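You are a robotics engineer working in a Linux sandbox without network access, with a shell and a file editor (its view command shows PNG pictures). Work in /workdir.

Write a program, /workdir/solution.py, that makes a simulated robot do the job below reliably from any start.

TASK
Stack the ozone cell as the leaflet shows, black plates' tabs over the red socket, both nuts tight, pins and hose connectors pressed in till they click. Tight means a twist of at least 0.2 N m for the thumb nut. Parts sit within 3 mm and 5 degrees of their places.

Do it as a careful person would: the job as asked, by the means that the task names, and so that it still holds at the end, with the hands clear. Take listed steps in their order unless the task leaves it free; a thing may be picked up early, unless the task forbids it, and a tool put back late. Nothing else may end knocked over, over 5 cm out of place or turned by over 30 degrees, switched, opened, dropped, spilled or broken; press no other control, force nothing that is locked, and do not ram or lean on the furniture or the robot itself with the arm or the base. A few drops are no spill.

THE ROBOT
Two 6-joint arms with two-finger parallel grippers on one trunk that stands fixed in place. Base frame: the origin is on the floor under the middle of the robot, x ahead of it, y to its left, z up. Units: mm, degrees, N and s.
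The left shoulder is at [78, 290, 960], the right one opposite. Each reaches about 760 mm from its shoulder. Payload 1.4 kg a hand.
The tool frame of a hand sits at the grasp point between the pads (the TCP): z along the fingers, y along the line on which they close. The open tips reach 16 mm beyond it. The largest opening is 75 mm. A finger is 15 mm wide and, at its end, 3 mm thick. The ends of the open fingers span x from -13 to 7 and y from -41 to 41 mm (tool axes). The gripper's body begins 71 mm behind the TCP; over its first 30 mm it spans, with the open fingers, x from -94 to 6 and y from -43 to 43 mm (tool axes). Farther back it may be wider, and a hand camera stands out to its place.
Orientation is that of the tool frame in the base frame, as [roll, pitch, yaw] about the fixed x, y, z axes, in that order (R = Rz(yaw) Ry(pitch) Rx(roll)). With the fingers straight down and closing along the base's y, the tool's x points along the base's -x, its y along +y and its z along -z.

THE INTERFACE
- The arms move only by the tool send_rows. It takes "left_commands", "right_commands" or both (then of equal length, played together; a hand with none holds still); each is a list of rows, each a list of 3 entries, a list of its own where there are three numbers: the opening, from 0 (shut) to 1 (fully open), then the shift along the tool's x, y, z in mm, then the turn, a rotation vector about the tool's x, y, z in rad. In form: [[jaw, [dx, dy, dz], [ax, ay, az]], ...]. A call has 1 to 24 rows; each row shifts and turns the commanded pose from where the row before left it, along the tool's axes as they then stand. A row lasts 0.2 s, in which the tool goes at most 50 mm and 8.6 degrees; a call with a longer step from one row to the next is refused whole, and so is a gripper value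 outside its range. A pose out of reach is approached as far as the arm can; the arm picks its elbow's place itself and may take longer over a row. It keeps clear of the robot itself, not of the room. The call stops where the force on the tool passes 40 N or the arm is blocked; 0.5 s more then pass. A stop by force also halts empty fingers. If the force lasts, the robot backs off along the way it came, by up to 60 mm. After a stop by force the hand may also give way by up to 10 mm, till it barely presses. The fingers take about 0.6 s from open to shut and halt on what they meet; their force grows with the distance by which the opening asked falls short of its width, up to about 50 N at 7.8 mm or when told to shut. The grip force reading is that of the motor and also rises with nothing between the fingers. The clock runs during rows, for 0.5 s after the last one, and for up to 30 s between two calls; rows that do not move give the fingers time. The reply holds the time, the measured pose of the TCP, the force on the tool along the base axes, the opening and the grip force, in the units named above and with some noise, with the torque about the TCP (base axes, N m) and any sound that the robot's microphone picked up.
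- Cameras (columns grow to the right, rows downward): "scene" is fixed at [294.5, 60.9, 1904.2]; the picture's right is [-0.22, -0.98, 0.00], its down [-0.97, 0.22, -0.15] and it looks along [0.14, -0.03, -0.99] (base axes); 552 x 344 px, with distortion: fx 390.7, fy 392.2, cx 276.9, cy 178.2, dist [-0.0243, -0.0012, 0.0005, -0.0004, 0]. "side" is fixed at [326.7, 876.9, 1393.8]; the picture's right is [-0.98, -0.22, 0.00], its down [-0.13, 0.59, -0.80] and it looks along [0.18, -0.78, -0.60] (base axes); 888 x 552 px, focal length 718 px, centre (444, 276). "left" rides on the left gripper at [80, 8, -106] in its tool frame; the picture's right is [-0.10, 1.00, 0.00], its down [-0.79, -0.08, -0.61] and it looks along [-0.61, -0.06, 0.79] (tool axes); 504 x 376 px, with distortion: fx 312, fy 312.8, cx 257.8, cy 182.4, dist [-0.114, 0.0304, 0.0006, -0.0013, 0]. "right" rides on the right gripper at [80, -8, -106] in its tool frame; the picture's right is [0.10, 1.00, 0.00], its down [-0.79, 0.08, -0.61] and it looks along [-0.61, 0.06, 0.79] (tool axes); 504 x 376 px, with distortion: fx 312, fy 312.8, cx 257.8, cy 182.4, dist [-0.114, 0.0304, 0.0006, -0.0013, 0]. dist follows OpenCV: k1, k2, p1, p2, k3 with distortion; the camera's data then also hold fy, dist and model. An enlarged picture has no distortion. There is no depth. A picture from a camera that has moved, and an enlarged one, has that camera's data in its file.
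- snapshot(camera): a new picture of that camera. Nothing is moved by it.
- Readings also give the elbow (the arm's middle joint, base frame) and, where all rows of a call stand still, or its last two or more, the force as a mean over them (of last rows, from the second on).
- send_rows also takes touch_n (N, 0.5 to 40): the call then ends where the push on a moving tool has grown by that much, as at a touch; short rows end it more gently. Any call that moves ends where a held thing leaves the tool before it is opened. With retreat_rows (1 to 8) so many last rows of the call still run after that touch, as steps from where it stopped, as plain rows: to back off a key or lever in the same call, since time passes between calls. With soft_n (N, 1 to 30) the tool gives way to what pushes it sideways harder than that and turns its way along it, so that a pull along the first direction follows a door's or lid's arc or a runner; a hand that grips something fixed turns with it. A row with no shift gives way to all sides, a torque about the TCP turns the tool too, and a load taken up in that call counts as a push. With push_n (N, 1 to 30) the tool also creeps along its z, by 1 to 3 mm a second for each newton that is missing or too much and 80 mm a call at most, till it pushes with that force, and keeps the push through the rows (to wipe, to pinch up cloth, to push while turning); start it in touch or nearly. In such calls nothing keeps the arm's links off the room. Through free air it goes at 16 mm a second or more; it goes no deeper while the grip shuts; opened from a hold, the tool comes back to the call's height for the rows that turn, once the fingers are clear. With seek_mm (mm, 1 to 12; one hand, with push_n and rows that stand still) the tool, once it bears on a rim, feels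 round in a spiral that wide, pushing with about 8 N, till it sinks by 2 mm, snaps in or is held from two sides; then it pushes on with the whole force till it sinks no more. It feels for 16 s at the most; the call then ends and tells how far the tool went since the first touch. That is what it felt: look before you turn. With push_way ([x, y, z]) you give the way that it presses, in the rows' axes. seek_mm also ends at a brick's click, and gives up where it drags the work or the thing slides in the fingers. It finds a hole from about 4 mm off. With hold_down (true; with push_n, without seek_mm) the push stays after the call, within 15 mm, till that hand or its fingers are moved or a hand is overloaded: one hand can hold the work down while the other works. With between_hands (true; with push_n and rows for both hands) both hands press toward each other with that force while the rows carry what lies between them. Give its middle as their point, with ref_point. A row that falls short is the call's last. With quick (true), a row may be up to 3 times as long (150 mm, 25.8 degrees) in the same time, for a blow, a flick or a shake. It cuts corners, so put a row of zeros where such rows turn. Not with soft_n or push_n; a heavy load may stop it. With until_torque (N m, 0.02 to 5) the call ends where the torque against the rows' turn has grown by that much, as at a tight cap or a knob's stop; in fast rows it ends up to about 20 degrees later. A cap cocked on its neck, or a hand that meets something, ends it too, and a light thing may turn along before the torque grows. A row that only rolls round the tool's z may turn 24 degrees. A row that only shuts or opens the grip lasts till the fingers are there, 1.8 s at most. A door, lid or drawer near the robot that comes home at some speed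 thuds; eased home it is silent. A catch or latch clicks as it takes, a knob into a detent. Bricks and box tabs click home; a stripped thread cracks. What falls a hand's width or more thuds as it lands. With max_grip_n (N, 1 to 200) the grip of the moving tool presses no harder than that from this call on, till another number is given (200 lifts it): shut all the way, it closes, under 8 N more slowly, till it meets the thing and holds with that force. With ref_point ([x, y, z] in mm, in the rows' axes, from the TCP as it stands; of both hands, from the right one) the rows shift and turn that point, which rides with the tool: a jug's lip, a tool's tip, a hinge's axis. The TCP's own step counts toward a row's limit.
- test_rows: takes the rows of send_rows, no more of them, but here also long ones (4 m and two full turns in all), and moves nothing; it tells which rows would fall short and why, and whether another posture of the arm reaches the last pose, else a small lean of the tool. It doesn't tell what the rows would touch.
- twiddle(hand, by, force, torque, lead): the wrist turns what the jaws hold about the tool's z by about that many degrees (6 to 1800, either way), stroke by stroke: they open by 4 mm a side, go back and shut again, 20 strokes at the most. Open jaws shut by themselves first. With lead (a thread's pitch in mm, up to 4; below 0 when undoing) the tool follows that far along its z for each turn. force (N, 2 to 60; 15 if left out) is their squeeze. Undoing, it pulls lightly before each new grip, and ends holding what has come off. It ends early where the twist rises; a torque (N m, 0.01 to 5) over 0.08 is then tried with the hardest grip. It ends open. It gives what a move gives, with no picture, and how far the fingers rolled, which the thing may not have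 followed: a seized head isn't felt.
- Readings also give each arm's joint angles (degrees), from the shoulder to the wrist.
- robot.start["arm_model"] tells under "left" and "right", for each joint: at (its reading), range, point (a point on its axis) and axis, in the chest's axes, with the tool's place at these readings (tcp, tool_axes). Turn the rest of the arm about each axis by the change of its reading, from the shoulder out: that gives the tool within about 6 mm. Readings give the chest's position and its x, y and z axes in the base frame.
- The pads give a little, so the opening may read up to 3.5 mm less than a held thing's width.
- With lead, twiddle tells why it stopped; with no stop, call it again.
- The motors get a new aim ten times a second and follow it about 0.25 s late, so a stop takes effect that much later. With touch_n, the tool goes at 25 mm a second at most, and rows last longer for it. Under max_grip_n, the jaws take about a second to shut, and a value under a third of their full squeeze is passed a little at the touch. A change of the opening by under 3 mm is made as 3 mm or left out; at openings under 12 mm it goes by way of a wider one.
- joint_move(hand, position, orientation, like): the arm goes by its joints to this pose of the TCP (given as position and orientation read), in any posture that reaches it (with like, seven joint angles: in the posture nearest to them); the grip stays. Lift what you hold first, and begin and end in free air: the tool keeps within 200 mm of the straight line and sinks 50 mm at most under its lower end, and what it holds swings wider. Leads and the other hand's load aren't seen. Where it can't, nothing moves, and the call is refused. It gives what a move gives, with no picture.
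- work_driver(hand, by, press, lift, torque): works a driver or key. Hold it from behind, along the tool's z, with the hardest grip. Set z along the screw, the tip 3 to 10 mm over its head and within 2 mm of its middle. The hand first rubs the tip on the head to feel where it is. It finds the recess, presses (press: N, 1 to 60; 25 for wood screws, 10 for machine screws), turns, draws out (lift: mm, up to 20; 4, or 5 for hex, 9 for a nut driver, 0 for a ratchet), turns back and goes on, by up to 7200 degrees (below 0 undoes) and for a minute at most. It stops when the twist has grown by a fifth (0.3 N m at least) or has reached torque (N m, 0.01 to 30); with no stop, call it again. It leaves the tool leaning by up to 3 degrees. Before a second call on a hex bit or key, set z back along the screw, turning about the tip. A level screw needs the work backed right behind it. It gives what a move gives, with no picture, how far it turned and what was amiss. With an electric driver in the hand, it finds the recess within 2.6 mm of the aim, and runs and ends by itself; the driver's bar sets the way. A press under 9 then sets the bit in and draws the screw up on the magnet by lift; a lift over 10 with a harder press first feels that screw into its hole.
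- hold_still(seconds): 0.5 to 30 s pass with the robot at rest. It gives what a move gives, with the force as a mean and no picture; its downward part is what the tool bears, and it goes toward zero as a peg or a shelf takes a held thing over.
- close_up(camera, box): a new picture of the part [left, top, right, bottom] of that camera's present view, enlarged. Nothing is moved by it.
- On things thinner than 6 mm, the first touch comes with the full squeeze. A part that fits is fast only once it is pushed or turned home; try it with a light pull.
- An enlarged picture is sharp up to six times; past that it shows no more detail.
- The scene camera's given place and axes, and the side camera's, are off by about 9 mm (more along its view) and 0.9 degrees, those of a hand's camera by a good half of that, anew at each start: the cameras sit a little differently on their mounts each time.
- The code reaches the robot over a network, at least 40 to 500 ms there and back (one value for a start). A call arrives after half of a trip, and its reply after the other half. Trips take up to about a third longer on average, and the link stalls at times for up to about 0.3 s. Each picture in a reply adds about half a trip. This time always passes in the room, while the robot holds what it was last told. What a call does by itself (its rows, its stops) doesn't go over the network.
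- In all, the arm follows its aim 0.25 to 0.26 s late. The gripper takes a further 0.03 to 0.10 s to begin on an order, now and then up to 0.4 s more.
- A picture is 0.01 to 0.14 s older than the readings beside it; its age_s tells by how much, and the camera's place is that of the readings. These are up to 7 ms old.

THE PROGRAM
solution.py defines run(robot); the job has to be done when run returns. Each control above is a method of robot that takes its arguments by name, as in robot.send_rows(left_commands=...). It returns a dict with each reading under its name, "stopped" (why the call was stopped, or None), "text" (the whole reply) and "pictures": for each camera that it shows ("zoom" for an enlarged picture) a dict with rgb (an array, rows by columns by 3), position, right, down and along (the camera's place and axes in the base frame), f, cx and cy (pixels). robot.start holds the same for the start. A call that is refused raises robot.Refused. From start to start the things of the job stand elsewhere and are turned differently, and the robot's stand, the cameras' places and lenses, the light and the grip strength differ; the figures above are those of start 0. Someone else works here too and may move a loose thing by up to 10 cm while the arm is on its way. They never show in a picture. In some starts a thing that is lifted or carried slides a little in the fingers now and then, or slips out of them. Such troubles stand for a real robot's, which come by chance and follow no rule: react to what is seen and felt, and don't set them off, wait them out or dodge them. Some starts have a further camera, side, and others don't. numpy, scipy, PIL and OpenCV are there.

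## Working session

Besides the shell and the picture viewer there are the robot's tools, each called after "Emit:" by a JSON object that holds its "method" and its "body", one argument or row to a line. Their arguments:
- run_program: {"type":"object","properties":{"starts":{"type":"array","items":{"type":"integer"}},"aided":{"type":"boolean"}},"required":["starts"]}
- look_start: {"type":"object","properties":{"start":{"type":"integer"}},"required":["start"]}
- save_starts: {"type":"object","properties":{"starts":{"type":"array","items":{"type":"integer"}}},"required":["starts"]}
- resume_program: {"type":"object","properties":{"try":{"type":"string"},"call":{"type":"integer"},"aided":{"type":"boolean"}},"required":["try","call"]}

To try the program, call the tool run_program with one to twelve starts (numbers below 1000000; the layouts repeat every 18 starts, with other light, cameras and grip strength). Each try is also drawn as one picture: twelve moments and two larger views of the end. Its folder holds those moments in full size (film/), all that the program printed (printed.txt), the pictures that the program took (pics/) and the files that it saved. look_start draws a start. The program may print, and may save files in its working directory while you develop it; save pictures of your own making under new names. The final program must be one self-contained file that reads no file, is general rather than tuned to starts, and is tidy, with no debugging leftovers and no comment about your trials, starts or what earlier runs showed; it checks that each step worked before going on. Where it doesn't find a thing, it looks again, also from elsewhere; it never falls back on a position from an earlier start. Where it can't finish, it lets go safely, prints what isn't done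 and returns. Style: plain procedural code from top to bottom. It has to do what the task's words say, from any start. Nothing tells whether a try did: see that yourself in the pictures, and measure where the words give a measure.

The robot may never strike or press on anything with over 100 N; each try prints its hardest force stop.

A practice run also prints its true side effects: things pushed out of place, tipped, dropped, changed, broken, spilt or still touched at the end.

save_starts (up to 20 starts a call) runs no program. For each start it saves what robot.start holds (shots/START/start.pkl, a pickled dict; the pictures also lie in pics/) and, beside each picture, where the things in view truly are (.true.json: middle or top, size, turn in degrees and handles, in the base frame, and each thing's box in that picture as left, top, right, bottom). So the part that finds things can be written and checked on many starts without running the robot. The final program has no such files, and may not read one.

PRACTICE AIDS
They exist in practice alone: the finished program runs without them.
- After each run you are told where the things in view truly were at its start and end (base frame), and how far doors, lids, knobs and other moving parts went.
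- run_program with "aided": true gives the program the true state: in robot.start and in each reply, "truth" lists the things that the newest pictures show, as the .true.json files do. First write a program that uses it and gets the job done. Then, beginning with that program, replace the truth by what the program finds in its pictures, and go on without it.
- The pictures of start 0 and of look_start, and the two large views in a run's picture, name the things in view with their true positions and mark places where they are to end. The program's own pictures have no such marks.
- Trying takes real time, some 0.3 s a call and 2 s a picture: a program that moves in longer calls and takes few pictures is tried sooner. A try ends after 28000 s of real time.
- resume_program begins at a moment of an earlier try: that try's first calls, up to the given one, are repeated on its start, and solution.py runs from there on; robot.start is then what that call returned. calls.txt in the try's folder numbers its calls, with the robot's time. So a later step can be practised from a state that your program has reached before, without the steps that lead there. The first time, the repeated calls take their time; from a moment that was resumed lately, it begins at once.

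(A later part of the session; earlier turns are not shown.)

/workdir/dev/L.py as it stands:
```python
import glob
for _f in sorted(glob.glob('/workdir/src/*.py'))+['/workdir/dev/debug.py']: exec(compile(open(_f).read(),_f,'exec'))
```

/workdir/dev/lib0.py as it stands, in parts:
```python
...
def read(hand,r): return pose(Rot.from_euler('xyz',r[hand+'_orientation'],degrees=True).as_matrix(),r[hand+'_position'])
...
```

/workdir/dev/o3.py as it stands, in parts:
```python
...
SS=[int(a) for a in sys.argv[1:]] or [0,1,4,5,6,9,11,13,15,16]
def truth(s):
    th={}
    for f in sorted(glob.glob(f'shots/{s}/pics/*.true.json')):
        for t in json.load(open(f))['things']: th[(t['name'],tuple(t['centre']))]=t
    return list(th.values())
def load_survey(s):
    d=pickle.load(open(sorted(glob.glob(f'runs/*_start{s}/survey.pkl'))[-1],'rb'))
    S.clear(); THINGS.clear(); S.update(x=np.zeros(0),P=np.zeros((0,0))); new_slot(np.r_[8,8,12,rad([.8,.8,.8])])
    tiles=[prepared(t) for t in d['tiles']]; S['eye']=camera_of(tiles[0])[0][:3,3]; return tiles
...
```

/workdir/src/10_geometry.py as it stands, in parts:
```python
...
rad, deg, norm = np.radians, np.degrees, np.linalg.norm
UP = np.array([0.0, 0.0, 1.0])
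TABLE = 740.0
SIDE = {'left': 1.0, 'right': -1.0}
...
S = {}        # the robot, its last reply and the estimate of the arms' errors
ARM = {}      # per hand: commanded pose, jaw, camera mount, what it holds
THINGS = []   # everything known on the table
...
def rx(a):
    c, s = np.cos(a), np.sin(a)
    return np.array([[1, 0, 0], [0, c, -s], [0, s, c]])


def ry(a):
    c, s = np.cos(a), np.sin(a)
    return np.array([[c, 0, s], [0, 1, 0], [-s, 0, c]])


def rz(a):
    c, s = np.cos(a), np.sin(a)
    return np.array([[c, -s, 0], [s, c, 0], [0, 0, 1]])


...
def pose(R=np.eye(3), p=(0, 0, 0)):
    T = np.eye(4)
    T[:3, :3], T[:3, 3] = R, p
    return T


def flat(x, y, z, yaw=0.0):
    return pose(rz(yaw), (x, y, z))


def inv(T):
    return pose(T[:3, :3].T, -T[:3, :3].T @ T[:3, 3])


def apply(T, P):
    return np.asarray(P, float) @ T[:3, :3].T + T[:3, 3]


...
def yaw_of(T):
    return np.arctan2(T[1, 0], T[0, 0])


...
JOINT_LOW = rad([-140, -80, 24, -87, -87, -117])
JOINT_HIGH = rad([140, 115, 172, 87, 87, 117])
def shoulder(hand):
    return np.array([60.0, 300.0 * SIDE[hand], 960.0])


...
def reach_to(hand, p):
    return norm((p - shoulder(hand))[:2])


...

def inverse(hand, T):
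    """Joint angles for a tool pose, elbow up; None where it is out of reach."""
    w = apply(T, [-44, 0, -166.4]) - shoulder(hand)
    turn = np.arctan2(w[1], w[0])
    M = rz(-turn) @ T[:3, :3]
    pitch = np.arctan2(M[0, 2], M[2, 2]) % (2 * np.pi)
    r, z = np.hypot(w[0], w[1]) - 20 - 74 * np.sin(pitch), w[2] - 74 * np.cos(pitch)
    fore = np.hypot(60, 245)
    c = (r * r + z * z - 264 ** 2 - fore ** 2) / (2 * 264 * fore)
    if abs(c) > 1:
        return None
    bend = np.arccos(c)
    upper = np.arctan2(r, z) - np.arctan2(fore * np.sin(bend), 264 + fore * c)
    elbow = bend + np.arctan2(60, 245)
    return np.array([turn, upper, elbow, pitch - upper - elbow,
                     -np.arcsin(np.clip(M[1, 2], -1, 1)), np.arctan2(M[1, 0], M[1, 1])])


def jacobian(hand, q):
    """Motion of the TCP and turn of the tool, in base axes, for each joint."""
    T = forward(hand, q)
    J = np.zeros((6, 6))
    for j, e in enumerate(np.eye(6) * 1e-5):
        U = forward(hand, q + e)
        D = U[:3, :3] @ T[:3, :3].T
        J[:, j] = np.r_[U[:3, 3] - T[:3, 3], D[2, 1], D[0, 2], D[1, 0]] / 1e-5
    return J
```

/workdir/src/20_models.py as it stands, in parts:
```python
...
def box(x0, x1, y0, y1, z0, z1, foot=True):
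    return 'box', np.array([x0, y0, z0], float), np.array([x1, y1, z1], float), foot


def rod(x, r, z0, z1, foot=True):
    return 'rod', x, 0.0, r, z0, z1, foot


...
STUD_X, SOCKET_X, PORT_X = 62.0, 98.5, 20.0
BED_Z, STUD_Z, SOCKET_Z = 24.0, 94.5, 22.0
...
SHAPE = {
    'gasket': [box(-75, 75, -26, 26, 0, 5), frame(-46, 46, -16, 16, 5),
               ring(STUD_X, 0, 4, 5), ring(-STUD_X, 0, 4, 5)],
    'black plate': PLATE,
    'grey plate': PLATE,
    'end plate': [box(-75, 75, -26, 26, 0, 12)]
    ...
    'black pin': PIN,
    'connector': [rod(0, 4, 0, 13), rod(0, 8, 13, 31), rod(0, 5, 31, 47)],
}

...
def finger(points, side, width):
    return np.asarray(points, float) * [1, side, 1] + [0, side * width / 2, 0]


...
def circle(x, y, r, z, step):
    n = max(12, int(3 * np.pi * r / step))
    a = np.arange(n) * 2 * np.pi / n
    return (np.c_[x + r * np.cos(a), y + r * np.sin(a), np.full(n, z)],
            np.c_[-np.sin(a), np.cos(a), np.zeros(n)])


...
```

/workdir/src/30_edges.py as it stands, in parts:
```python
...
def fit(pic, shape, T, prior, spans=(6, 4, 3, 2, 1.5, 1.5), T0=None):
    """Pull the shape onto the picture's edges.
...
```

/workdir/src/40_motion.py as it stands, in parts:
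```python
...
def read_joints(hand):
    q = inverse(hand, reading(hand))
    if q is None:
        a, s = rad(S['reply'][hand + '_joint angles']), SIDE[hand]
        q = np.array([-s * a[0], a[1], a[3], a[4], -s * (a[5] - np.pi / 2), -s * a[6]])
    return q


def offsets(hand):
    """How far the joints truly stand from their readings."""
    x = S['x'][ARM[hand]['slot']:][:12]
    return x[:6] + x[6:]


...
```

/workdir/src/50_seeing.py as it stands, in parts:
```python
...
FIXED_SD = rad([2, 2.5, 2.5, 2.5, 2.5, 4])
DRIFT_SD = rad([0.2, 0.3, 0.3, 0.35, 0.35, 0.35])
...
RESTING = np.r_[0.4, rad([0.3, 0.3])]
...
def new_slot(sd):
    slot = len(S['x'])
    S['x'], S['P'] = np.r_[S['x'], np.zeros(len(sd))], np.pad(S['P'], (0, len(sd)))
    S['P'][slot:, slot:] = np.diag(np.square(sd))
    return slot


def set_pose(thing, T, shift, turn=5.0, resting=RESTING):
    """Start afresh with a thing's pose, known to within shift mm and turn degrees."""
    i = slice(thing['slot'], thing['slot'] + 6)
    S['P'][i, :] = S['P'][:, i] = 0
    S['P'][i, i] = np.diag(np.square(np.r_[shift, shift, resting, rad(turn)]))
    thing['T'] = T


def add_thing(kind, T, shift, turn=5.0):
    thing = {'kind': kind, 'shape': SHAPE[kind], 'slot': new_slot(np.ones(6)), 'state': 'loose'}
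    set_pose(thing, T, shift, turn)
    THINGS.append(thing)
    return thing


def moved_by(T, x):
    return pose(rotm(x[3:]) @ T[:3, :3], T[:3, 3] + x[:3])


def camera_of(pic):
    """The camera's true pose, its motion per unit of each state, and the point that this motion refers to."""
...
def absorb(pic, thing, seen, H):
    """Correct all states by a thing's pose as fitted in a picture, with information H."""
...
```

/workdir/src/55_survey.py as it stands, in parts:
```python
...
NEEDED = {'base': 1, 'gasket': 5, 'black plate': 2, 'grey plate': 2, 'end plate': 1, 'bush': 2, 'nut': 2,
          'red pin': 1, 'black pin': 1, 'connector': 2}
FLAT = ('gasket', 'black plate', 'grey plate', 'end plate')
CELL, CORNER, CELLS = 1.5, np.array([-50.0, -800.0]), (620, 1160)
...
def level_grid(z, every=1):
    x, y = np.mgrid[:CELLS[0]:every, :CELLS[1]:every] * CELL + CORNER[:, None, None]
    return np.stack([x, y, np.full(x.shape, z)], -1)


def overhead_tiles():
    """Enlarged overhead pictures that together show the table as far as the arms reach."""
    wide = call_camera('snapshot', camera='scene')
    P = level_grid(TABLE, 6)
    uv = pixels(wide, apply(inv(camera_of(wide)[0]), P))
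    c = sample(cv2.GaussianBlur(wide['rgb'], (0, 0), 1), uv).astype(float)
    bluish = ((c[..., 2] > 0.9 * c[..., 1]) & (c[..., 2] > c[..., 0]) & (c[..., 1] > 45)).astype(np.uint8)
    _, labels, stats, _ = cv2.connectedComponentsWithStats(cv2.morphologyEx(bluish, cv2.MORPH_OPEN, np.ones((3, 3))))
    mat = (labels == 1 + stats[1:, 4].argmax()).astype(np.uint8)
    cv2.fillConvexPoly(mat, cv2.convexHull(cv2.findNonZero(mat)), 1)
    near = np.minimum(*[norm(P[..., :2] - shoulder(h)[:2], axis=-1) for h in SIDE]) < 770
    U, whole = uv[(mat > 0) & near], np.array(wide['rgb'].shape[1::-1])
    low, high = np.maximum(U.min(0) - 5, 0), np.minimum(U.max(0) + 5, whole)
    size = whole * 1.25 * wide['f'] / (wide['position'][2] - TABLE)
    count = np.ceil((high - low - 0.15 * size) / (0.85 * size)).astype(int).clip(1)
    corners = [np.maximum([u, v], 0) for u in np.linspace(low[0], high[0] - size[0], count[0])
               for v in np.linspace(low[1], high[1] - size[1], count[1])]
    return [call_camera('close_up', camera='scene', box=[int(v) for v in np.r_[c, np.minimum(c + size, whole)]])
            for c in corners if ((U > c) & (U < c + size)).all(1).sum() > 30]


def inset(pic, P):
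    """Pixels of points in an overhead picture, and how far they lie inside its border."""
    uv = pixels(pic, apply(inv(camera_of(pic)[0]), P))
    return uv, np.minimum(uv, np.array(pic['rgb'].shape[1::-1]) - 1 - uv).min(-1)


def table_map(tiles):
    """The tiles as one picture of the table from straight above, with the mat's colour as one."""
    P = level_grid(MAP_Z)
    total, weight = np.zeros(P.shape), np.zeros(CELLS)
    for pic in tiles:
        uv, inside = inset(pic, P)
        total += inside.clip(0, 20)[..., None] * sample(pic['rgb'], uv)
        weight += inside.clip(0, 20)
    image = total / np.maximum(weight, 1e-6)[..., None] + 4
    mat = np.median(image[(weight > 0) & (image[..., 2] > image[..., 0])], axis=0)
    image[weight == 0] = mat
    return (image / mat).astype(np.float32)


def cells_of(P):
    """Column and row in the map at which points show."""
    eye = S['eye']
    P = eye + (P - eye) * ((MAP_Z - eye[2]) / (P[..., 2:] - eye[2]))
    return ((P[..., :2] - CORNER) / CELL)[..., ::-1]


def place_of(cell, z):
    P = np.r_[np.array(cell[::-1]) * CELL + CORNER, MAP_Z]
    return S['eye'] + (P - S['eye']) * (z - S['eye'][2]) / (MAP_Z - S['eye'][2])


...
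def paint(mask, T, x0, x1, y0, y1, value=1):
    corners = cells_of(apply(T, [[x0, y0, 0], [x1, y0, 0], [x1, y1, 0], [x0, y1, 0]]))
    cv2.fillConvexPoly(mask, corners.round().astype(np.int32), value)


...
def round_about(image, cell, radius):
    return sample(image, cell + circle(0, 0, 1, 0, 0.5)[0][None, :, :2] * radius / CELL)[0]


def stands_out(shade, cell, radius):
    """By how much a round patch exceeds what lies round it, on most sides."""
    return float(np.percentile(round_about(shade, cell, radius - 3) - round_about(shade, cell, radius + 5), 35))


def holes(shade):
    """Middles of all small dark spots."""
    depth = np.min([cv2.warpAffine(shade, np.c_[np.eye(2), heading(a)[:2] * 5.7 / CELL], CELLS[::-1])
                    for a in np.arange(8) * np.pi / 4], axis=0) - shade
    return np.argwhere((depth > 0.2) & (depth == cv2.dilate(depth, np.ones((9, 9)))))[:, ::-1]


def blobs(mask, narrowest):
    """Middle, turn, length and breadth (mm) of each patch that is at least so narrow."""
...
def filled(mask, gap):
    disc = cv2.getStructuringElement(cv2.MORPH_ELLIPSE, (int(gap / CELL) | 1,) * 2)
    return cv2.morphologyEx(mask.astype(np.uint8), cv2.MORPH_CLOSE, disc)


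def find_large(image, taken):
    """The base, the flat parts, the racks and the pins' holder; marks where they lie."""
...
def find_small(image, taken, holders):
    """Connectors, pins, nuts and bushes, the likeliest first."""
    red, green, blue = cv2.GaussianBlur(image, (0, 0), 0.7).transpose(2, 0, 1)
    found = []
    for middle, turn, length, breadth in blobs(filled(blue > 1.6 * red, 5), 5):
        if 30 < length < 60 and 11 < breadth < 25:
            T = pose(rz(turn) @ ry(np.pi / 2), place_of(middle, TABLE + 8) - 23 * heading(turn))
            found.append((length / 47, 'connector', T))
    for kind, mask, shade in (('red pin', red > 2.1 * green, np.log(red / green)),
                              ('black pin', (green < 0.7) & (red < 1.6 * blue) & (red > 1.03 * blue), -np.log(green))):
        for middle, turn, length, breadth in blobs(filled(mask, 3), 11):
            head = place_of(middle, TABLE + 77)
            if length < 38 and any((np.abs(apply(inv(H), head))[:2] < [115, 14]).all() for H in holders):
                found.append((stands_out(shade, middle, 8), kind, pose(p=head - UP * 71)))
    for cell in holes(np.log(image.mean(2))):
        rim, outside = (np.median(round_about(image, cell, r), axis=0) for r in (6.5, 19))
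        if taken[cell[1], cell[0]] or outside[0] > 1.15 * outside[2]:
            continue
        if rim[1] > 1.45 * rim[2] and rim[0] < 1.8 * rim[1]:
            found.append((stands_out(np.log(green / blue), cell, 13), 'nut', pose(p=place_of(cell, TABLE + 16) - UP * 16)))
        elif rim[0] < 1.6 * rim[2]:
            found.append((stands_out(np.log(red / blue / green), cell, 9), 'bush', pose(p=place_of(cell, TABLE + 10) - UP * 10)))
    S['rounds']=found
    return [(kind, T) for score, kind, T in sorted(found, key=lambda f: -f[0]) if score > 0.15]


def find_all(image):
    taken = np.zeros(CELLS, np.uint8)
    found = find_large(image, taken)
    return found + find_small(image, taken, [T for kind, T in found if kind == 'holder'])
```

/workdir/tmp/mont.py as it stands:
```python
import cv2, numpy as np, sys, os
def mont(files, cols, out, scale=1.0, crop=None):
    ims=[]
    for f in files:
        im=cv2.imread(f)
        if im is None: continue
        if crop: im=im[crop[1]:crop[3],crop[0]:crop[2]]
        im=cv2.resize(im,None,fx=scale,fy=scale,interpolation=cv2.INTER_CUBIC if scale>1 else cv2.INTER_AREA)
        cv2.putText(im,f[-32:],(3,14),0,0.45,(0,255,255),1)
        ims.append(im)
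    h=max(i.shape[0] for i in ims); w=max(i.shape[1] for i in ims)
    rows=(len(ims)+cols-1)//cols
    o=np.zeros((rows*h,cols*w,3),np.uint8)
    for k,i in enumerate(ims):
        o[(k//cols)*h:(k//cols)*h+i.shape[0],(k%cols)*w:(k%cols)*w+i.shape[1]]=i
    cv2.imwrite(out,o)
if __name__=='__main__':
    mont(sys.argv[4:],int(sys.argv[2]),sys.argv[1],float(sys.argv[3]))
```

```bash
cd /workdir && python3 - <<'E'
s=open('src/55_survey.py').read()
s=s.replace('''    _, labels, stats, _ = cv2.connectedComponentsWithStats(cv2.morphologyEx(bluish, cv2.MORPH_OPEN, np.ones((3, 3))))
    mat = (labels == 1 + stats[1:, 4].argmax()).astype(np.uint8)
    cv2.fillConvexPoly(mat, cv2.convexHull(cv2.findNonZero(mat)), 1)
''','''    mat = largest_hull(bluish, 3)
''').replace("bluish = ((c[..., 2] > 0.9 * c[..., 1]) & (c[..., 2] > c[..., 0]) & (c[..., 1] > 45)).astype(np.uint8)","bluish = (c[..., 2] > 0.9 * c[..., 1]) & (c[..., 2] > 0.98 * c[..., 0]) & (c[..., 1] > 45)").replace("U, whole = uv[(mat > 0) & near]","U, whole = uv[mat & near]")
s=s.replace('''def overhead_tiles():''','''def largest_hull(mask, narrowest):
    mask = cv2.morphologyEx(mask.astype(np.uint8), cv2.MORPH_OPEN, np.ones((narrowest, narrowest)))
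    _, labels, stats, _ = cv2.connectedComponentsWithStats(mask)
    largest = (labels == 1 + stats[1:, 4].argmax()).astype(np.uint8)
    return cv2.fillConvexPoly(largest, cv2.convexHull(cv2.findNonZero(largest)), 1) > 0


def overhead_tiles():''')
s=s.replace('''    mat = np.median(image[(weight > 0) & (image[..., 2] > image[..., 0])], axis=0)
    image[weight == 0] = mat
    return (image / mat).astype(np.float32)
''','''    image /= np.median(image[(weight > 0) & (image[..., 2] > image[..., 0])], axis=0)
    image[~largest_hull(like_mat(image) & (weight > 0), 7) | (weight == 0)] = 1
    return image.astype(np.float32)
''').replace('''def table_map(''','''def like_mat(colour):
    return (np.abs(np.log(colour[..., :2] / colour[..., 2:])) < [0.17, 0.13]).all(-1)


def table_map(''')
a=s.index("    for cell in holes("); b=s.index("    S['rounds']=found")
s=s[:a]+'''    for cell in holes(np.log(image.mean(2))):
        rim, clear = round_about(image, cell, 6.2), like_mat(round_about(image, cell, 19)).mean()
        colour, hole = np.median(rim, axis=0), image[cell[1], cell[0]].mean()
        if taken[cell[1], cell[0]] or clear < 0.35 or np.log(rim / colour).std(0).max() > 0.3:
            continue
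        if colour[1] > 1.35 * colour[2] and colour[0] < 1.8 * colour[1]:
            found.append((stands_out(np.log(green / blue), cell, 13), 'nut', flat(*place_of(cell, TABLE + 16)[:2], TABLE)))
        elif 1.04 < colour[0] / colour[2] < 1.6 and hole < 0.7 * colour.mean():
            found.append((stands_out(np.log(red / blue / green), cell, 9), 'bush', flat(*place_of(cell, TABLE + 10)[:2], TABLE)))
'''+s[b:]
s=s.replace("(green < 0.7) & (red < 1.6 * blue) & (red > 1.03 * blue)","(green < 0.7) & (red < 1.7 * blue)")
s=s.replace("""        for middle, turn, length, breadth in blobs(filled(mask, 3), 11):
            head = place_of(middle, TABLE + 77)
            if length < 38 and any((np.abs(apply(inv(H), head))[:2] < [115, 14]).all() for H in holders):
                found.append((stands_out(shade, middle, 8), kind, pose(p=head - UP * 71)))
""","""        for H in holders:
            heads = apply(H, [[x, y, 77] for x in np.arange(-105, 106, 1.5) for y in np.arange(-12, 13, 1.5)])
            scores = [stands_out(shade, c, 8) * mask[int(c[1]), int(c[0])] for c in cells_of(heads)]
            found.append((max(scores), kind, pose(p=heads[np.argmax(scores)] - UP * 71)))
""")
open('src/55_survey.py','w').write(s)
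E
python3 dev/o3.py 2>&1 | tail -20; python3 tmp/mont.py tmp/m2.png 2 0.7 tmp/z01.png tmp/z11.png tmp/z04.png tmp/z16.png
```

```text
0 4.4s {}
     black pin 0.87 bush 0.98 bush 0.70 bush 0.05 connector 1.00 connector 0.99 nut 0.84 nut 0.80 red pin 0.88
1 4.2s {'gasket': 4, 'end plate': 2, 'bush': 4}
     black pin 0.70 bush 0.84 bush 0.55 bush 0.48 bush 0.32 bush 0.07 bush 0.01 bush 0.00 connector 1.01 connector 0.96 nut 0.78 nut 0.70 red pin 0.63
4 4.3s {'bush': 5}
     black pin 0.82 bush 0.76 bush 0.65 bush 0.47 bush 0.39 bush 0.25 connector 1.05 connector 0.96 nut 0.86 nut 0.84 red pin 0.89
5 3.8s {'gasket': 2, 'black plate': 1, 'grey plate': 1, 'red pin': 0, 'black pin': 0, 'connector': 1, 'rack': 1, 'holder': 0}
     bush 0.99 bush 0.91 bush 0.02 bush -0.00 connector 1.04 nut 0.78 nut 0.74
6 4.4s {'bush': 4}
     black pin 0.92 bush 0.76 bush 0.53 bush 0.47 bush 0.46 bush 0.04 bush 0.04 bush 0.01 connector 1.00 connector 0.99 nut 0.82 nut 0.81 red pin 0.82
9 4.4s {}
     black pin 0.79 bush 0.80 bush 0.78 bush 0.06 connector 1.03 connector 0.99 nut 0.84 nut 0.84 red pin 0.91
11 4.3s {'bush': 4}
     black pin 1.00 bush 0.56 bush 0.52 bush 0.48 bush 0.40 bush 0.12 bush 0.03 connector 1.05 connector 1.02 nut 0.85 nut 0.74 red pin 0.81
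13 4.4s {'bush': 5}
     black pin 0.91 bush 0.63 bush 0.59 bush 0.42 bush 0.40 bush 0.35 connector 1.01 connector 1.00 nut 0.81 nut 0.51 red pin 0.86
15 4.4s {'bush': 4}
     black pin 1.12 bush 0.84 bush 0.70 bush 0.42 bush 0.38 bush 0.10 bush 0.02 connector 0.97 connector 0.96 nut 0.82 nut 0.80 nut -0.00 red pin 0.92
16 4.3s {'bush': 5}
     black pin 1.03 bush 0.53 bush 0.47 bush 0.26 bush 0.23 bush 0.22 bush 0.03 bush 0.02 connector 1.02 connector 0.99 nut 0.57 nut 0.37 red pin 0.80
```

View /workdir/tmp/m2.png

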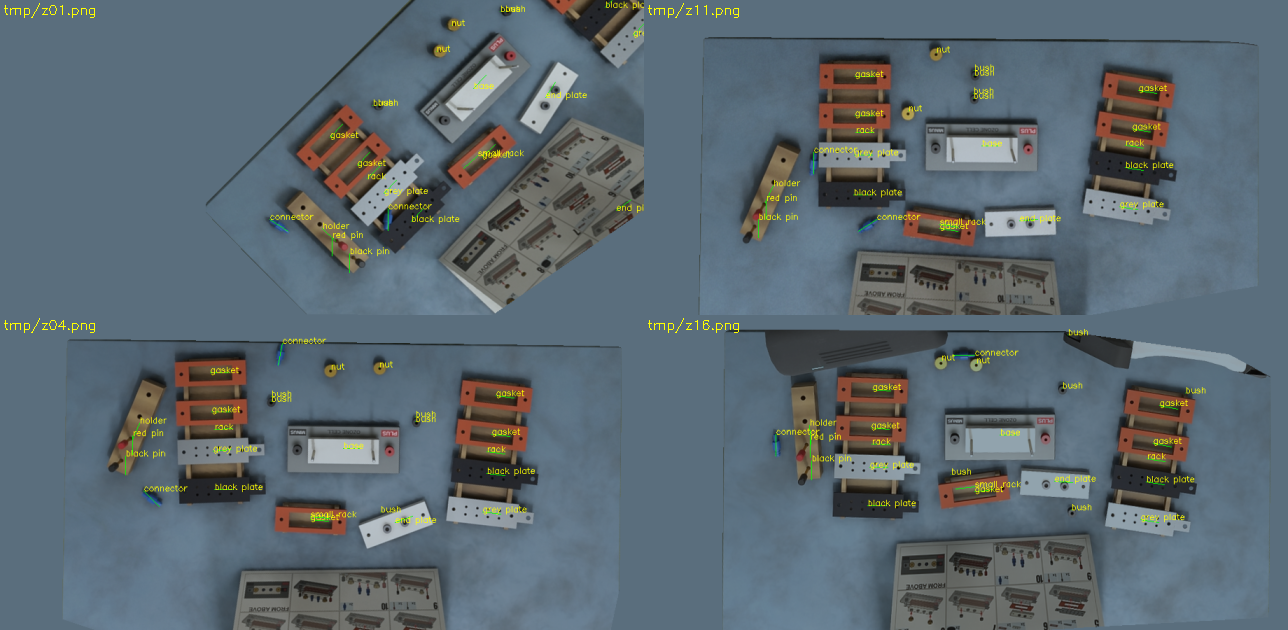

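```bash
cd /workdir && python3 - <<'E'
s=open('src/55_survey.py').read()
s=s.replace("    S['rounds']=found\n","")
a=s.index("def find_all")
s=s[:a]+'''def easel_outline(image, taken, B):
    """Outline of the leaflet's easel in the base's axes: what is large, no mat and behind the base."""
    behind = np.zeros(CELLS, np.uint8)
    paint(behind, B, -500, 500, -700, -150)
    mask = cv2.morphologyEx(filled(~like_mat(image), 12) * behind * (taken == 0), cv2.MORPH_OPEN, np.ones((31, 31)))
    if not mask.any():
        return np.array([[-250, -200, 0], [250, -200, 0], [250, -500, 0], [-250, -500, 0]])
    corners = cv2.convexHull(cv2.findNonZero(largest_hull(mask, 1).astype(np.uint8)))[:, 0]
    return apply(inv(B), [place_of(cell, TABLE) for cell in corners])


def end_for_end(T):
    return T @ pose(rx(np.pi), (0, 0, 47))


def middle_of(kind, T):
    return apply(T, [0, 0, {'connector': 23, 'red pin': 41, 'black pin': 41}.get(kind, 0)])


def refined(tiles, kind, T):
    """Fit a find's shape in the tile that shows it best: share of edges, tile, pose in that camera, information."""
    pic = max(tiles, key=lambda tile: inset(tile, middle_of(kind, T))[1])
    back = inv(camera_of(pic)[0])
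    if kind in ('rack', 'small rack', 'holder'):
        return 1.0, pic, back @ T, np.diag(1 / np.square([3, 3, 3, 0.1, 0.1, 0.03]))
    lying = kind == 'connector'
    prior = [1, 3, 3, 0.1, 0.03, 0.01] if lying else [3, 3, 0.5, 0.005, 0.005, 0.03]
    fits = [fit(pic, SHAPE[kind], back @ U, prior, spans=(3, 2, 1.5, 1.5)) for U in [T] + [end_for_end(T)] * lying]
    U, share, _, H = max(fits, key=lambda f: f[1])
    return share, pic, U, H + np.diag(0.3 / np.square(prior))


def survey(swing=110):
    """Look at the whole table from above; take up what is new, and what is no longer where it was."""
    for hand in SIDE:
        park(hand, swing)
    tiles = overhead_tiles()
    S['eye'] = camera_of(tiles[0])[0][:3, 3]
    image, taken = table_map(tiles), np.zeros(CELLS, np.uint8)
    found = find_large(image, taken)
    found += find_small(image, taken, [T for kind, T in found if kind == 'holder'])
    built = [t['T'] for t in THINGS if t['kind'] == 'base']
    for kind, count in dict(NEEDED, **FURNITURE).items():
        rated = [(*refined(tiles, kind, T), T) for k, T in found if k == kind]
        known = [t for t in THINGS if t['kind'] == kind and t['state'] in ('loose', 'lost')]
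        used = []
        new = []
        for share, pic, U, H, T in sorted(rated, key=lambda r: -r[0]):
            p = middle_of(kind, T)
            on_base = kind != 'base' and any((np.abs(apply(inv(B), p))[:2] < [110, 30]).all() for B in built)
            if share < 0.35 or on_base or any(norm(p - other) < 15 for other in used):
                continue
            used.append(p)
            same = [t for t in known if t['state'] == 'loose' and norm((middle_of(kind, t['T']) - p)[:2]) < 12]
            if same:
                known = [t for t in known if t is not same[0]]
            else:
                new.append((pic, U, H, T))
        room = count - sum(t['kind'] == kind for t in THINGS)
        for pic, U, H, T in new[:len(known) + room]:
            if len(known):
                thing = known.pop(int(np.argmin([norm((t['T'] - T)[:2, 3]) for t in known])))
            else:
                thing = add_thing(kind, T, 1)
            T = T if kind != 'connector' or (camera_of(pic)[0] @ U)[:3, 2] @ T[:3, 2] > 0 else end_for_end(T)
            set_pose(thing, T, 40, 10, np.r_[6, rad([8, 8])] if kind == 'connector' else RESTING)
            thing.update(state='loose', checked=False)
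            absorb(pic, thing, U, H / 4)
    if things('base') and 'easel' not in S:
        S['easel'] = easel_outline(image, taken, things('base')[0]['T'])
'''
s=s.replace("FLAT = (","FURNITURE = {'rack': 2, 'small rack': 1, 'holder': 1}\nFLAT = (")
open('src/55_survey.py','w').write(s)

s=open('src/10_geometry.py').read()
a=s.index("def inverse("); b=s.index("def jacobian(")
s=s[:a]+'''def inverse(hand, T):
    """Joint angles for one tool pose or many, elbow up; NaN where a pose is out of reach."""
    R = T[..., :3, :3]
    w = R @ [-44, 0, -166.4] + T[..., :3, 3] - shoulder(hand)
    turn = np.arctan2(w[..., 1], w[..., 0])
    c, s = np.cos(turn)[..., None], np.sin(turn)[..., None]
    ahead, aside = c * R[..., 0, :] + s * R[..., 1, :], c * R[..., 1, :] - s * R[..., 0, :]
    pitch = np.arctan2(ahead[..., 2], R[..., 2, 2]) % (2 * np.pi)
    r, z = np.hypot(w[..., 0], w[..., 1]) - 20 - 74 * np.sin(pitch), w[..., 2] - 74 * np.cos(pitch)
    fore = np.hypot(60, 245)
    c = (r * r + z * z - 264 ** 2 - fore ** 2) / (2 * 264 * fore)
    bend = np.where(np.abs(c) <= 1, np.arccos(c.clip(-1, 1)), np.nan)
    upper = np.arctan2(r, z) - np.arctan2(fore * np.sin(bend), 264 + fore * c)
    elbow = bend + np.arctan2(60, 245)
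    return np.stack([turn, upper, elbow, pitch - upper - elbow,
                     -np.arcsin(aside[..., 2].clip(-1, 1)), np.arctan2(aside[..., 0], aside[..., 1])], -1)


'''+s[b:]
open('src/10_geometry.py','w').write(s)

s=open('src/40_motion.py').read()
s=s.replace("    if q is None:\n        a, s","    if np.isnan(q).any():\n        a, s").replace("    if q is None:\n        raise","    if np.isnan(q).any():\n        raise")
open('src/40_motion.py','w').write(s)

s=open('src/50_seeing.py').read()
s=s.replace("def moved_by(","""def things(*kinds, state=None):
    return [t for t in THINGS if t['kind'] in kinds and state in (None, t['state'])]


def moved_by(""")
open('src/50_seeing.py','w').write(s)

s=open('src/20_models.py').read()
s=s.replace("""    'connector': [rod(0, 4, 0, 13), rod(0, 8, 13, 31), rod(0, 5, 31, 47)],
""","""    'connector': [rod(0, 4, 0, 14), rod(0, 8, 14, 29), rod(0, 5.5, 29, 38), rod(0, 5, 38, 47)],
    'holder': [box(-100, 100, -22.5, 22.5, 0, 35)],
    'rack': [box(-59, 59, -156, 156, 0, 5), box(-59, -49, -156, 156, 5, 17), box(49, 59, -156, 156, 5, 17)],
    'small rack': [box(-59, 59, -32, 32, 0, 5), box(-59, -49, -32, 32, 5, 17), box(49, 59, -32, 32, 5, 17)],
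""")
open('src/20_models.py','w').write(s)
E
cat > src/60_planning.py <<'E'
# ---------------------------------------------------------------- room for the hand

def solid_points(s, step=None):
    """The corners of a box or rod; with a step, points all over it."""
    if s[0] == 'box':
        axes = [np.linspace(a, b, 2 + (int((b - a) / step) if step else 0)) for a, b in zip(s[1], s[2])]
        P = np.array(np.meshgrid(*axes)).reshape(3, -1).T
        return P[((P == s[1]) | (P == s[2])).any(1)]
    if s[0] == 'rod':
        heights = np.linspace(s[4], s[5], 2 + (int((s[5] - s[4]) / step) if step else 0))
        return np.concatenate([circle(*s[1:4], z, step or 8)[0] for z in heights])
    return np.zeros((0, 3))


def points_of(shape, step=10):
    return np.concatenate([solid_points(s, step) for s in shape])


def map_cells(P):
    return (P[..., :2] - CORNER) / CELL


def height_maps(but=None):
    """Height of whatever stands on the table, four times over, widened more and more."""
    heights = np.full(CELLS, TABLE, np.float32)
    if 'easel' in S:
        B = things('base')[0]['T']
        inside = cv2.fillConvexPoly(np.zeros(CELLS, np.uint8), map_cells(apply(B, S['easel']))[:, ::-1].astype(np.int32), 1)
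        behind = S['easel'][:, 1].max() - apply(inv(B), level_grid(TABLE)[inside > 0])[:, 1]
        heights[inside > 0] = TABLE + 8 + 1.3 * behind
    solids = [apply(t['T'], solid_points(s)) for t in THINGS if t is not but and t['state'] in ('loose', 'set')
              for s in t['shape'] if s[0] in ('box', 'rod')]
    for P in sorted(solids, key=lambda P: P[:, 2].max()):
        cv2.fillConvexPoly(heights, cv2.convexHull(map_cells(P)[:, ::-1].round().astype(np.int32)), float(P[:, 2].max()))
    return np.array([cv2.dilate(heights, cv2.getStructuringElement(cv2.MORPH_ELLIPSE, (n, n))) for n in (3, 7, 11, 19)])


def height_under(maps, level, P):
    cells = map_cells(P).round().astype(int)
    return maps[level, cells[..., 0].clip(0, CELLS[0] - 1), cells[..., 1].clip(0, CELLS[1] - 1)]


# A finger in slices: z, its rear x and its thickness.
SLICES = [(16.5, -8.7, 2.5), (8, -14, 3.5), (0, -19, 4.5), (-7, -23, 5.5), (-14, -27, 6.5), (-23, -32, 11),
          (-32, -38, 15), (-42, -48, 19), (-52, -66, 24), (-62, -90, 25)]


def hand_points(hand, opening, shut=None):
    """Points over the hand, in the tool's axes, and which of them are fingertips."""
    F = np.array([[x, t, z] for z, rear, thick in SLICES for t in (0, thick)
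                  for x in np.linspace(rear, 7, 2 + int((7 - rear) / 11))])
    fingers = [finger(F, side, opening) for side in (-1, 1)]
    if shut is not None:
        fingers += [finger(F[F[:, 2] > -10], side, shut) for side in (-1, 1)]
    y = 8 * SIDE[hand]
    P = np.concatenate(fingers + [points_of([box(-94, 6, -43, 43, -101, -71), box(72, 108, y - 15, y + 15, -133, -96),
                                             box(0, 72, -5, 5, -130, -120), rod(-44, 36, -200, -110)], 14)])
    return P, P[:, 2] > -20


def headroom(maps, Ts, P, tips):
    """How far points could sink from each pose: keeping just clear, and keeping well clear."""
    W = P @ Ts[:, :3, :3].transpose(0, 2, 1) + Ts[:, None, :3, 3]
    return [(W[..., 2] - height_under(maps, np.where(tips, *levels), W) - np.where(tips, 0, above)).min(1)
            for levels, above in (((0, 2), 4), ((1, 3), 10))]


def strain(hand, Ts):
    """What it costs the arm to take these poses; infinite where it cannot with some play left."""
    q = inverse(hand, Ts) - offsets(hand)
    spare = deg(np.minimum(q - JOINT_LOW, JOINT_HIGH - q))
    spare[..., 2] = np.minimum(deg(q[..., 2]) - 30, spare[..., 2])
    cost = (np.maximum([12, 12, 22, 12, 14, 14] - spare, 0) ** 2 / 6).sum(-1)
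    cost = cost + np.maximum(240 - norm((Ts[..., :3, 3] - shoulder(hand))[..., :2], axis=-1), 0)
    return np.where(spare.min(-1) > 5, cost, np.inf)


# ---------------------------------------------------------------- ways to hold the parts

PAD = np.array([[6, 0, 16], [-8.7, 0, 16.8], [-42, 0, -40], [8, 0, -40]])


def pad_point(lean, height):
    """The middle of a leaning pad, so high over its lowest corner."""
    P = PAD @ ry(-lean).T
    level = P[:, 2].max() - height
    cuts = [a + (b - a) * (level - a[2]) / (b[2] - a[2]) for a, b in zip(P, np.roll(P, 1, 0))
            if (a[2] - level) * (b[2] - level) < 0]
    return ry(lean) @ np.mean(cuts, axis=0)


def grip(at, turn, lean, cant, across, height, cost, gap=6.5, frame=np.eye(4), pad=None):
    """A grip across a part: the fingers touch it at the point at, so high over their tips.

    With a positive lean the camera's side of the hand is the lower one. Angles are in degrees.
    """
    R = rz(rad(turn)) @ rx(rad(cant)) @ np.diag([-1.0, 1.0, -1.0]) @ ry(rad(-lean))
    pad = pad_point(rad(lean), height + across / 2 * np.tan(rad(abs(cant)))) if pad is None else pad
    G = pose(R, at - R @ pad)
    lowest = min(apply(G, finger(PAD[:2], side, across))[:, 2].min() for side in (-1, 1))
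    return {'G': frame @ G, 'across': across, 'opening': across + 2 * gap, 'below': max(-lowest, 0), 'cost': cost}


def grips_for(kind):
    leans, out = range(-35, 46, 5), []
    if kind in FLAT:
        thick = {'gasket': 5, 'end plate': 12}.get(kind, 2)
        turns = (0, 180) if thick == 2 else (0,)
        middle = 6 * (thick == 2)
        for turn in turns:
            for lean in leans:
                for x in (-36, -18, 0, 18, 36):
                    cost = abs(lean) / 2 + abs(x - middle) / 4
                    if thick < 12:
                        out += [grip([x, 0, thick / 2], turn, lean, cant, 52, thick / 2 + 5, cost + 3 * abs(cant))
                                for cant in (-5, 0, 5)]
                    if thick > 2 or (x == 0 and abs(lean) <= 15):
                        flush = {2: 60 + 4 * abs(lean - 3), 5: 15, 12: 0}[thick]
                        out += [grip([x, 0, thick / 2], turn, lean, cant, 52, thick / 2 - 0.3, cost + flush + 4 * abs(cant))
                                for cant in ((-5, 0, 5) if thick == 12 else (0,))]
    if kind == 'gasket':
        out += [grip([x, 0, 2.5], 90, lean, cant, 29, height, 40 + abs(lean) / 2 + 2 * abs(cant) + 15 * (height < 3), 5)
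                for x in (-60.5, 60.5) for lean in leans for cant in (-10, -5, 0, 5, 10) for height in (2.2, 6.5)]
    if kind == 'end plate':
        out += [grip([0, 0, 15.5], 90, lean, 0, 58, 3.2, 40 + abs(lean) / 2) for lean in leans]
    for gap, extra in ((7, 0), (4, 15)):
        if kind == 'bush':
            out += [grip([0, 0, 6], 0, lean, 0, 18, 5.5, abs(lean) / 2 + extra, gap) for lean in leans]
        if kind == 'nut':
            out += [grip([0, 0, 11], 0, lean, 0, 26, 8, abs(lean) / 2 + extra, gap) for lean in leans]
        if kind.endswith('pin'):
            out += [grip([0, 0, 70], 0, lean, 0, 15, 0, abs(lean) / 2 + extra, gap, pad=np.array([-2, 0, 6]))
                    for lean in range(-75, 76, 5)]
        if kind == 'connector':
            lying = pose(ry(-np.pi / 2), (0, 0, 21.5))
            out += [grip([0, 0, 0], turn, lean, 0, 16, height, abs(lean) / 3 + extra + 6 * (6.7 - height), gap, lying)
                    for turn in (0, 180) for lean in leans for height in (6.7, 4.5, 3)]
    return out


def turns_of(kind):
    """The turns about its z axis that leave a part the same."""
    count = {'gasket': 2, 'end plate': 2, 'black plate': 1, 'grey plate': 1}.get(kind, 24)
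    return np.array([pose(rz(2 * np.pi * k / count)) for k in range(count)])


def rate(hand, kind, grips, spot, maps, taking):
    """For each grip: the cost of taking the part from a spot or leaving it there, the best grip pose, and the drop."""
    G = turns_of(kind)[None] @ np.array([g['G'] for g in grips])[:, None]
    Ts = spot['T'] @ G
    slope = deg(np.arcsin(np.abs(Ts[..., 2, 1]).clip(0, 1)))
    cost = strain(hand, Ts) + (0 if kind in FLAT else np.where(slope < 32, slope, np.inf))
    Ts[..., 2, 3] += spot['rise']
    cost = np.maximum(cost, strain(hand, Ts))
    Ts[..., 2, 3] -= spot['rise']
    drop = np.zeros(cost.shape)
    sizes = np.array([(g['opening'], g['across']) for g in grips])
    for size in np.unique(sizes, axis=0):
        m = (sizes == size).all(1)[:, None] & np.isfinite(cost)
        if m.any():
            narrow, wide = headroom(maps, Ts[m], *hand_points(hand, *size))
            drop[m] = np.maximum(-narrow, 0)
            cost[m] += np.clip(-wide - drop[m], 0, 8) * 2
    if not taking and spot['solid']:
        drop = np.maximum(drop, np.array([g['below'] for g in grips])[:, None])
    cost = np.where(drop <= (0.8 if taking else spot['slack']), cost + 1.5 * np.maximum(drop - 6, 0), np.inf)
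    i, j = np.arange(len(grips)), cost.argmin(1)
    return cost[i, j], G[i, j], drop[i, j]


# ---------------------------------------------------------------- planning how a part gets to its place

def spot_at(T, rise=15.0, slack=10.0, solid=False, cost=0.0):
    """A place for a part: how far it is lifted off, how far it may drop onto it, and whether that has a full floor."""
    return {'T': T, 'rise': rise, 'slack': slack, 'solid': solid, 'cost': cost}


def spare_spots(thing, maps):
    """Free places where a part can be laid down to be taken anew."""
    kind, spots = thing['kind'], []
    P = points_of(thing['shape'], 8)
    if kind in FLAT[:3]:
        for rack in things('rack', 'small rack'):
            for y in np.arange(-124.5, 125, 41.5) if rack['kind'] == 'rack' else [0]:
                spots += [spot_at(rack['T'] @ flat(0, y, 17, turn), cost=0) for turn in (0, np.pi)[:1 + (kind != 'gasket')]]
    if not kind.endswith('pin'):
        corners = np.concatenate([apply(t['T'], points_of(t['shape'], 200)) for t in THINGS if t['state'] != 'held'])
        table = cv2.convexHull(corners[:, :2].astype(np.float32))
        lie = pose(ry(np.pi / 2), (-21.5, 0, 8)) if kind == 'connector' else np.eye(4)
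        turns = rad(np.arange(0, {'bush': 1, 'nut': 1, 'gasket': 180, 'end plate': 180}.get(kind, 360), 30))
        B = things('base')[0]['T']
        for x in range(-360, 361, 45):
            for y in range(-160, 241, 40):
                p = apply(B, [x, y, 0])
                if cv2.pointPolygonTest(table, (float(p[0]), float(p[1])), True) > 15:
                    spots += [spot_at(flat(p[0], p[1], TABLE, yaw_of(B) + turn) @ lie, cost=10) for turn in turns]
    return [s for s in spots if height_under(maps, 3, apply(s['T'], P)).max() < apply(s['T'], P)[:, 2].min() + 1.5]


def reachable(hand, spot):
    return 150 < reach_to(hand, spot['T'][:3, 3]) < 780


def plan(thing, goal, T=None, least=0, most=2):
    """The cheapest way to bring a part to the goal, laying it down on the way if need be: cost and first move."""
    kind, maps = thing['kind'], height_maps(thing)
    if ('grips', kind) not in S:
        S['grips', kind] = grips_for(kind)
    grips = S['grips', kind]
    own = np.array([g['cost'] for g in grips])
    start = spot_at(thing['T'] if T is None else T, 40 if kind.endswith('pin') else 12)

    def rated(spot, taking, among):
        cost, G, drop = np.full((2, len(grips)), np.inf), np.zeros((2, len(grips), 4, 4)), np.zeros((2, len(grips)))
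        for k, hand in enumerate(SIDE):
            i = np.flatnonzero(among[k])
            if len(i) and reachable(hand, spot):
                cost[k, i], G[k, i], drop[k, i] = rate(hand, kind, [grips[n] for n in i], spot, maps, taking)
        return cost, G, drop

    def move(spot, there, after):
        total = take[0] + there[0] + own + spot['cost'] + after
        k, i = np.unravel_index(total.argmin(), total.shape)
        return total[k, i], {'hand': list(SIDE)[k], 'grip': dict(grips[i], G=take[1][k, i]), 'spot': spot,
                             'turned': there[1][k, i], 'drop': there[2][k, i], 'final': spot is goal}

    def cheapest(cost, count):
        return np.isfinite(cost) & (cost <= np.sort(cost, axis=1)[:, [min(count, len(grips) - 1)]])

    everything = np.ones((2, len(grips)), bool)
    take, leave = rated(start, True, everything), rated(goal, False, everything)
    best = move(goal, leave, 0.0 if least == 0 else np.inf)
    if best[0] < RELAY_COST + 30 or most == 0 or np.isinf(take[0]).all() or np.isinf(leave[0]).all():
        return best
    spots = spare_spots(thing, maps)
    first = [rated(s, False, cheapest(take[0] + own, 80)) for s in spots]
    last = np.array([(rated(s, True, cheapest(leave[0] + own, 80))[0] + leave[0] + own).min() for s in spots])
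    best = min([best] + [move(s, there, RELAY_COST + rest) for s, there, rest in zip(spots, first, last)], key=lambda m: m[0])
    if np.isfinite(best[0]) or most == 1:
        return best
    ends = [n for n in np.argsort(last)[:30] if np.isfinite(last[n])]
    onward = np.min([rated(spots[n], False, everything)[0] + last[n] for n in ends] + [own * everything + np.inf], axis=0)
    costs = [move(s, there, 0.0)[0] for s, there in zip(spots, first)]
    return min([best] + [move(spots[n], first[n], 2 * RELAY_COST + (rated(spots[n], True, everything)[0] + own + onward).min())
                         for n in np.argsort(costs)[:60]], key=lambda m: m[0])


RELAY_COST = 70.0


def goal_of(kind, slot=0, level=0.0):
    """Where a part is to end: slot is +1 on the red socket's side and -1 on the other."""
    B = things('base')[0]['T']
    if kind in FLAT:
        return spot_at(B @ flat(0, 0, level, np.pi * (kind == 'grey plate')), STUD_Z + 10 - level, 32, True)
    if kind == 'bush':
        return spot_at(B @ flat(slot * STUD_X, 0, level), STUD_Z + 10 - level, 10)
    if kind == 'nut':
        return spot_at(B @ flat(slot * STUD_X, 0, STUD_Z - 4), 14, 0.5)
    if kind == 'connector':
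        return spot_at(B @ flat(slot * PORT_X, 0, level + 6 - 14), 24, 0.5)
    return spot_at(B @ flat(slot * SOCKET_X, 0, 8), 50, 0.5)
E
cat > dev/o6.py <<'E'
exec(open('/workdir/dev/o3.py').read().split("if __name__")[0])
np.set_printoptions(precision=0,suppress=True,linewidth=200)
def park(h,s): pass
def world(s):
    global overhead_tiles
    tiles=load_survey(s); overhead_tiles=lambda:tiles
    for h in SIDE: ARM[h]={'slot':new_slot(np.r_[FIXED_SD,DRIFT_SD]),'held':None}
    survey()
    # bring onto the truth
    tr=[np.array(t['centre']) for t in truth(s) if t['name']=='cell gasket']
    A=np.array([t['T'][:3,3] for t in things('gasket')]); Bp=np.array([min(tr,key=lambda c:norm(c-a)) for a in A])
    M=cv2.estimateAffinePartial2D(A[:,:2].copy(),Bp[:,:2].copy(),method=cv2.LMEDS)[0]; a=np.arctan2(M[1,0],M[0,0])
    for t in THINGS:
        t['T']=pose(rz(a)@t['T'][:3,:3],np.r_[M@np.r_[t['T'][:2,3],1],t['T'][2,3]])
    pickle.dump((dict(S),THINGS,ARM),open(f'tmp/w{s}.pkl','wb'))
if __name__=='__main__':
  for s in SS:
    t0=time.time(); world(s); c=collections.Counter(t['kind'] for t in THINGS)
    er=[]
    for t in truth(s):
        k={'spacer bush':'bush','thumb nut':'nut','hose connector':'connector','red terminal pin':'red pin','end plate':'end plate'}.get(t['name'])
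        if k and things(k): er.append('%s %.0f'%(k[:3],min(norm((middle_of(k,u['T'])-t['centre'])[:2]) for u in things(k))))
    print(s,'%.0fs'%(time.time()-t0),{k:c[k] for k,n in dict(NEEDED,**FURNITURE).items() if c[k]!=n},*er,[(middle_of('connector',u['T']),round(deg(np.arctan2(*u['T'][1::-1,2])))) for u in things('connector')],S['easel'][:,1].max().round())
    m=height_maps()[0]; cv2.imwrite(f'tmp/h{s:02d}.png',((m-730)*3).clip(0,255).astype(np.uint8)[600:100:-1,1100:130:-1])
E
python3 dev/o6.py | sed 's/array//g'; python3 tmp/mont.py tmp/m2.png 3 0.5 tmp/h00.png tmp/h01.png tmp/h11.png tmp/h04.png tmp/h16.png tmp/h13.png
```

```text
0 5s {'connector': 1} end 1 bus 0 bus 1 nut 0 con 174 red 2 nut 0 [(([ 455., -285.,  748.]), 0)] -234.0
1 5s {'gasket': 4, 'red pin': 0, 'connector': 1} end 0 bus 1 bus 1 nut 0 con 233 nut 0 [(([659.,  -2., 748.]), -125)] -194.0
4 5s {'connector': 0} end 0 bus 0 bus 1 nut 1 red 2 nut 1 [] -259.0
5 4s {'gasket': 2, 'black plate': 1, 'grey plate': 1, 'red pin': 0, 'black pin': 0, 'connector': 1, 'rack': 1, 'holder': 0} end 2 bus 1 bus 2 nut 3 con 367 nut 2 [(([ 411., -158.,  748.]), -17)] -200
6 5s {'black pin': 0} end 0 bus 0 bus 1 nut 1 con 0 red 1 nut 1 [(([ 701., -331.,  748.]), -46), (([ 403., -475.,  748.]), 89)] -204.0
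9 5s {'connector': 1} end 1 bus 1 bus 1 nut 1 con 0 red 6 nut 0 [(([ 383., -454.,  748.]), 146)] -214.0
11 5s {'connector': 0} end 2 bus 0 bus 1 nut 1 red 6 nut 1 [] -233.0
13 5s {'connector': 1} end 1 bus 1 bus 1 nut 1 con 5 red 1 nut 2 [(([580., -95., 748.]), -16)] -224.0
15 5s {'connector': 0} end 1 bus 1 bus 1 nut 0 red 2 nut 0 [] -226.0
16 5s {'connector': 1} end 0 bus 1 bus 1 nut 2 con 450 red 0 nut 2 [(([ 468., -296.,  748.]), 2)] -215.0/workdir/src/55_survey.py:49: RuntimeWarning: invalid value encountered in divide
  return (np.abs(np.log(colour[..., :2] / colour[..., 2:])) < [0.17, 0.13]).all(-1)
/workdir/src/55_survey.py:218: RuntimeWarning: divide by zero encountered in log
  if taken[cell[1], cell[0]] or clear < 0.35 or np.log(rim / colour).std(0).max() > 0.3:
numpy/_core/_methods.py:190: RuntimeWarning: invalid value encountered in subtract
  x = asanyarray(arr - arrmean)
```

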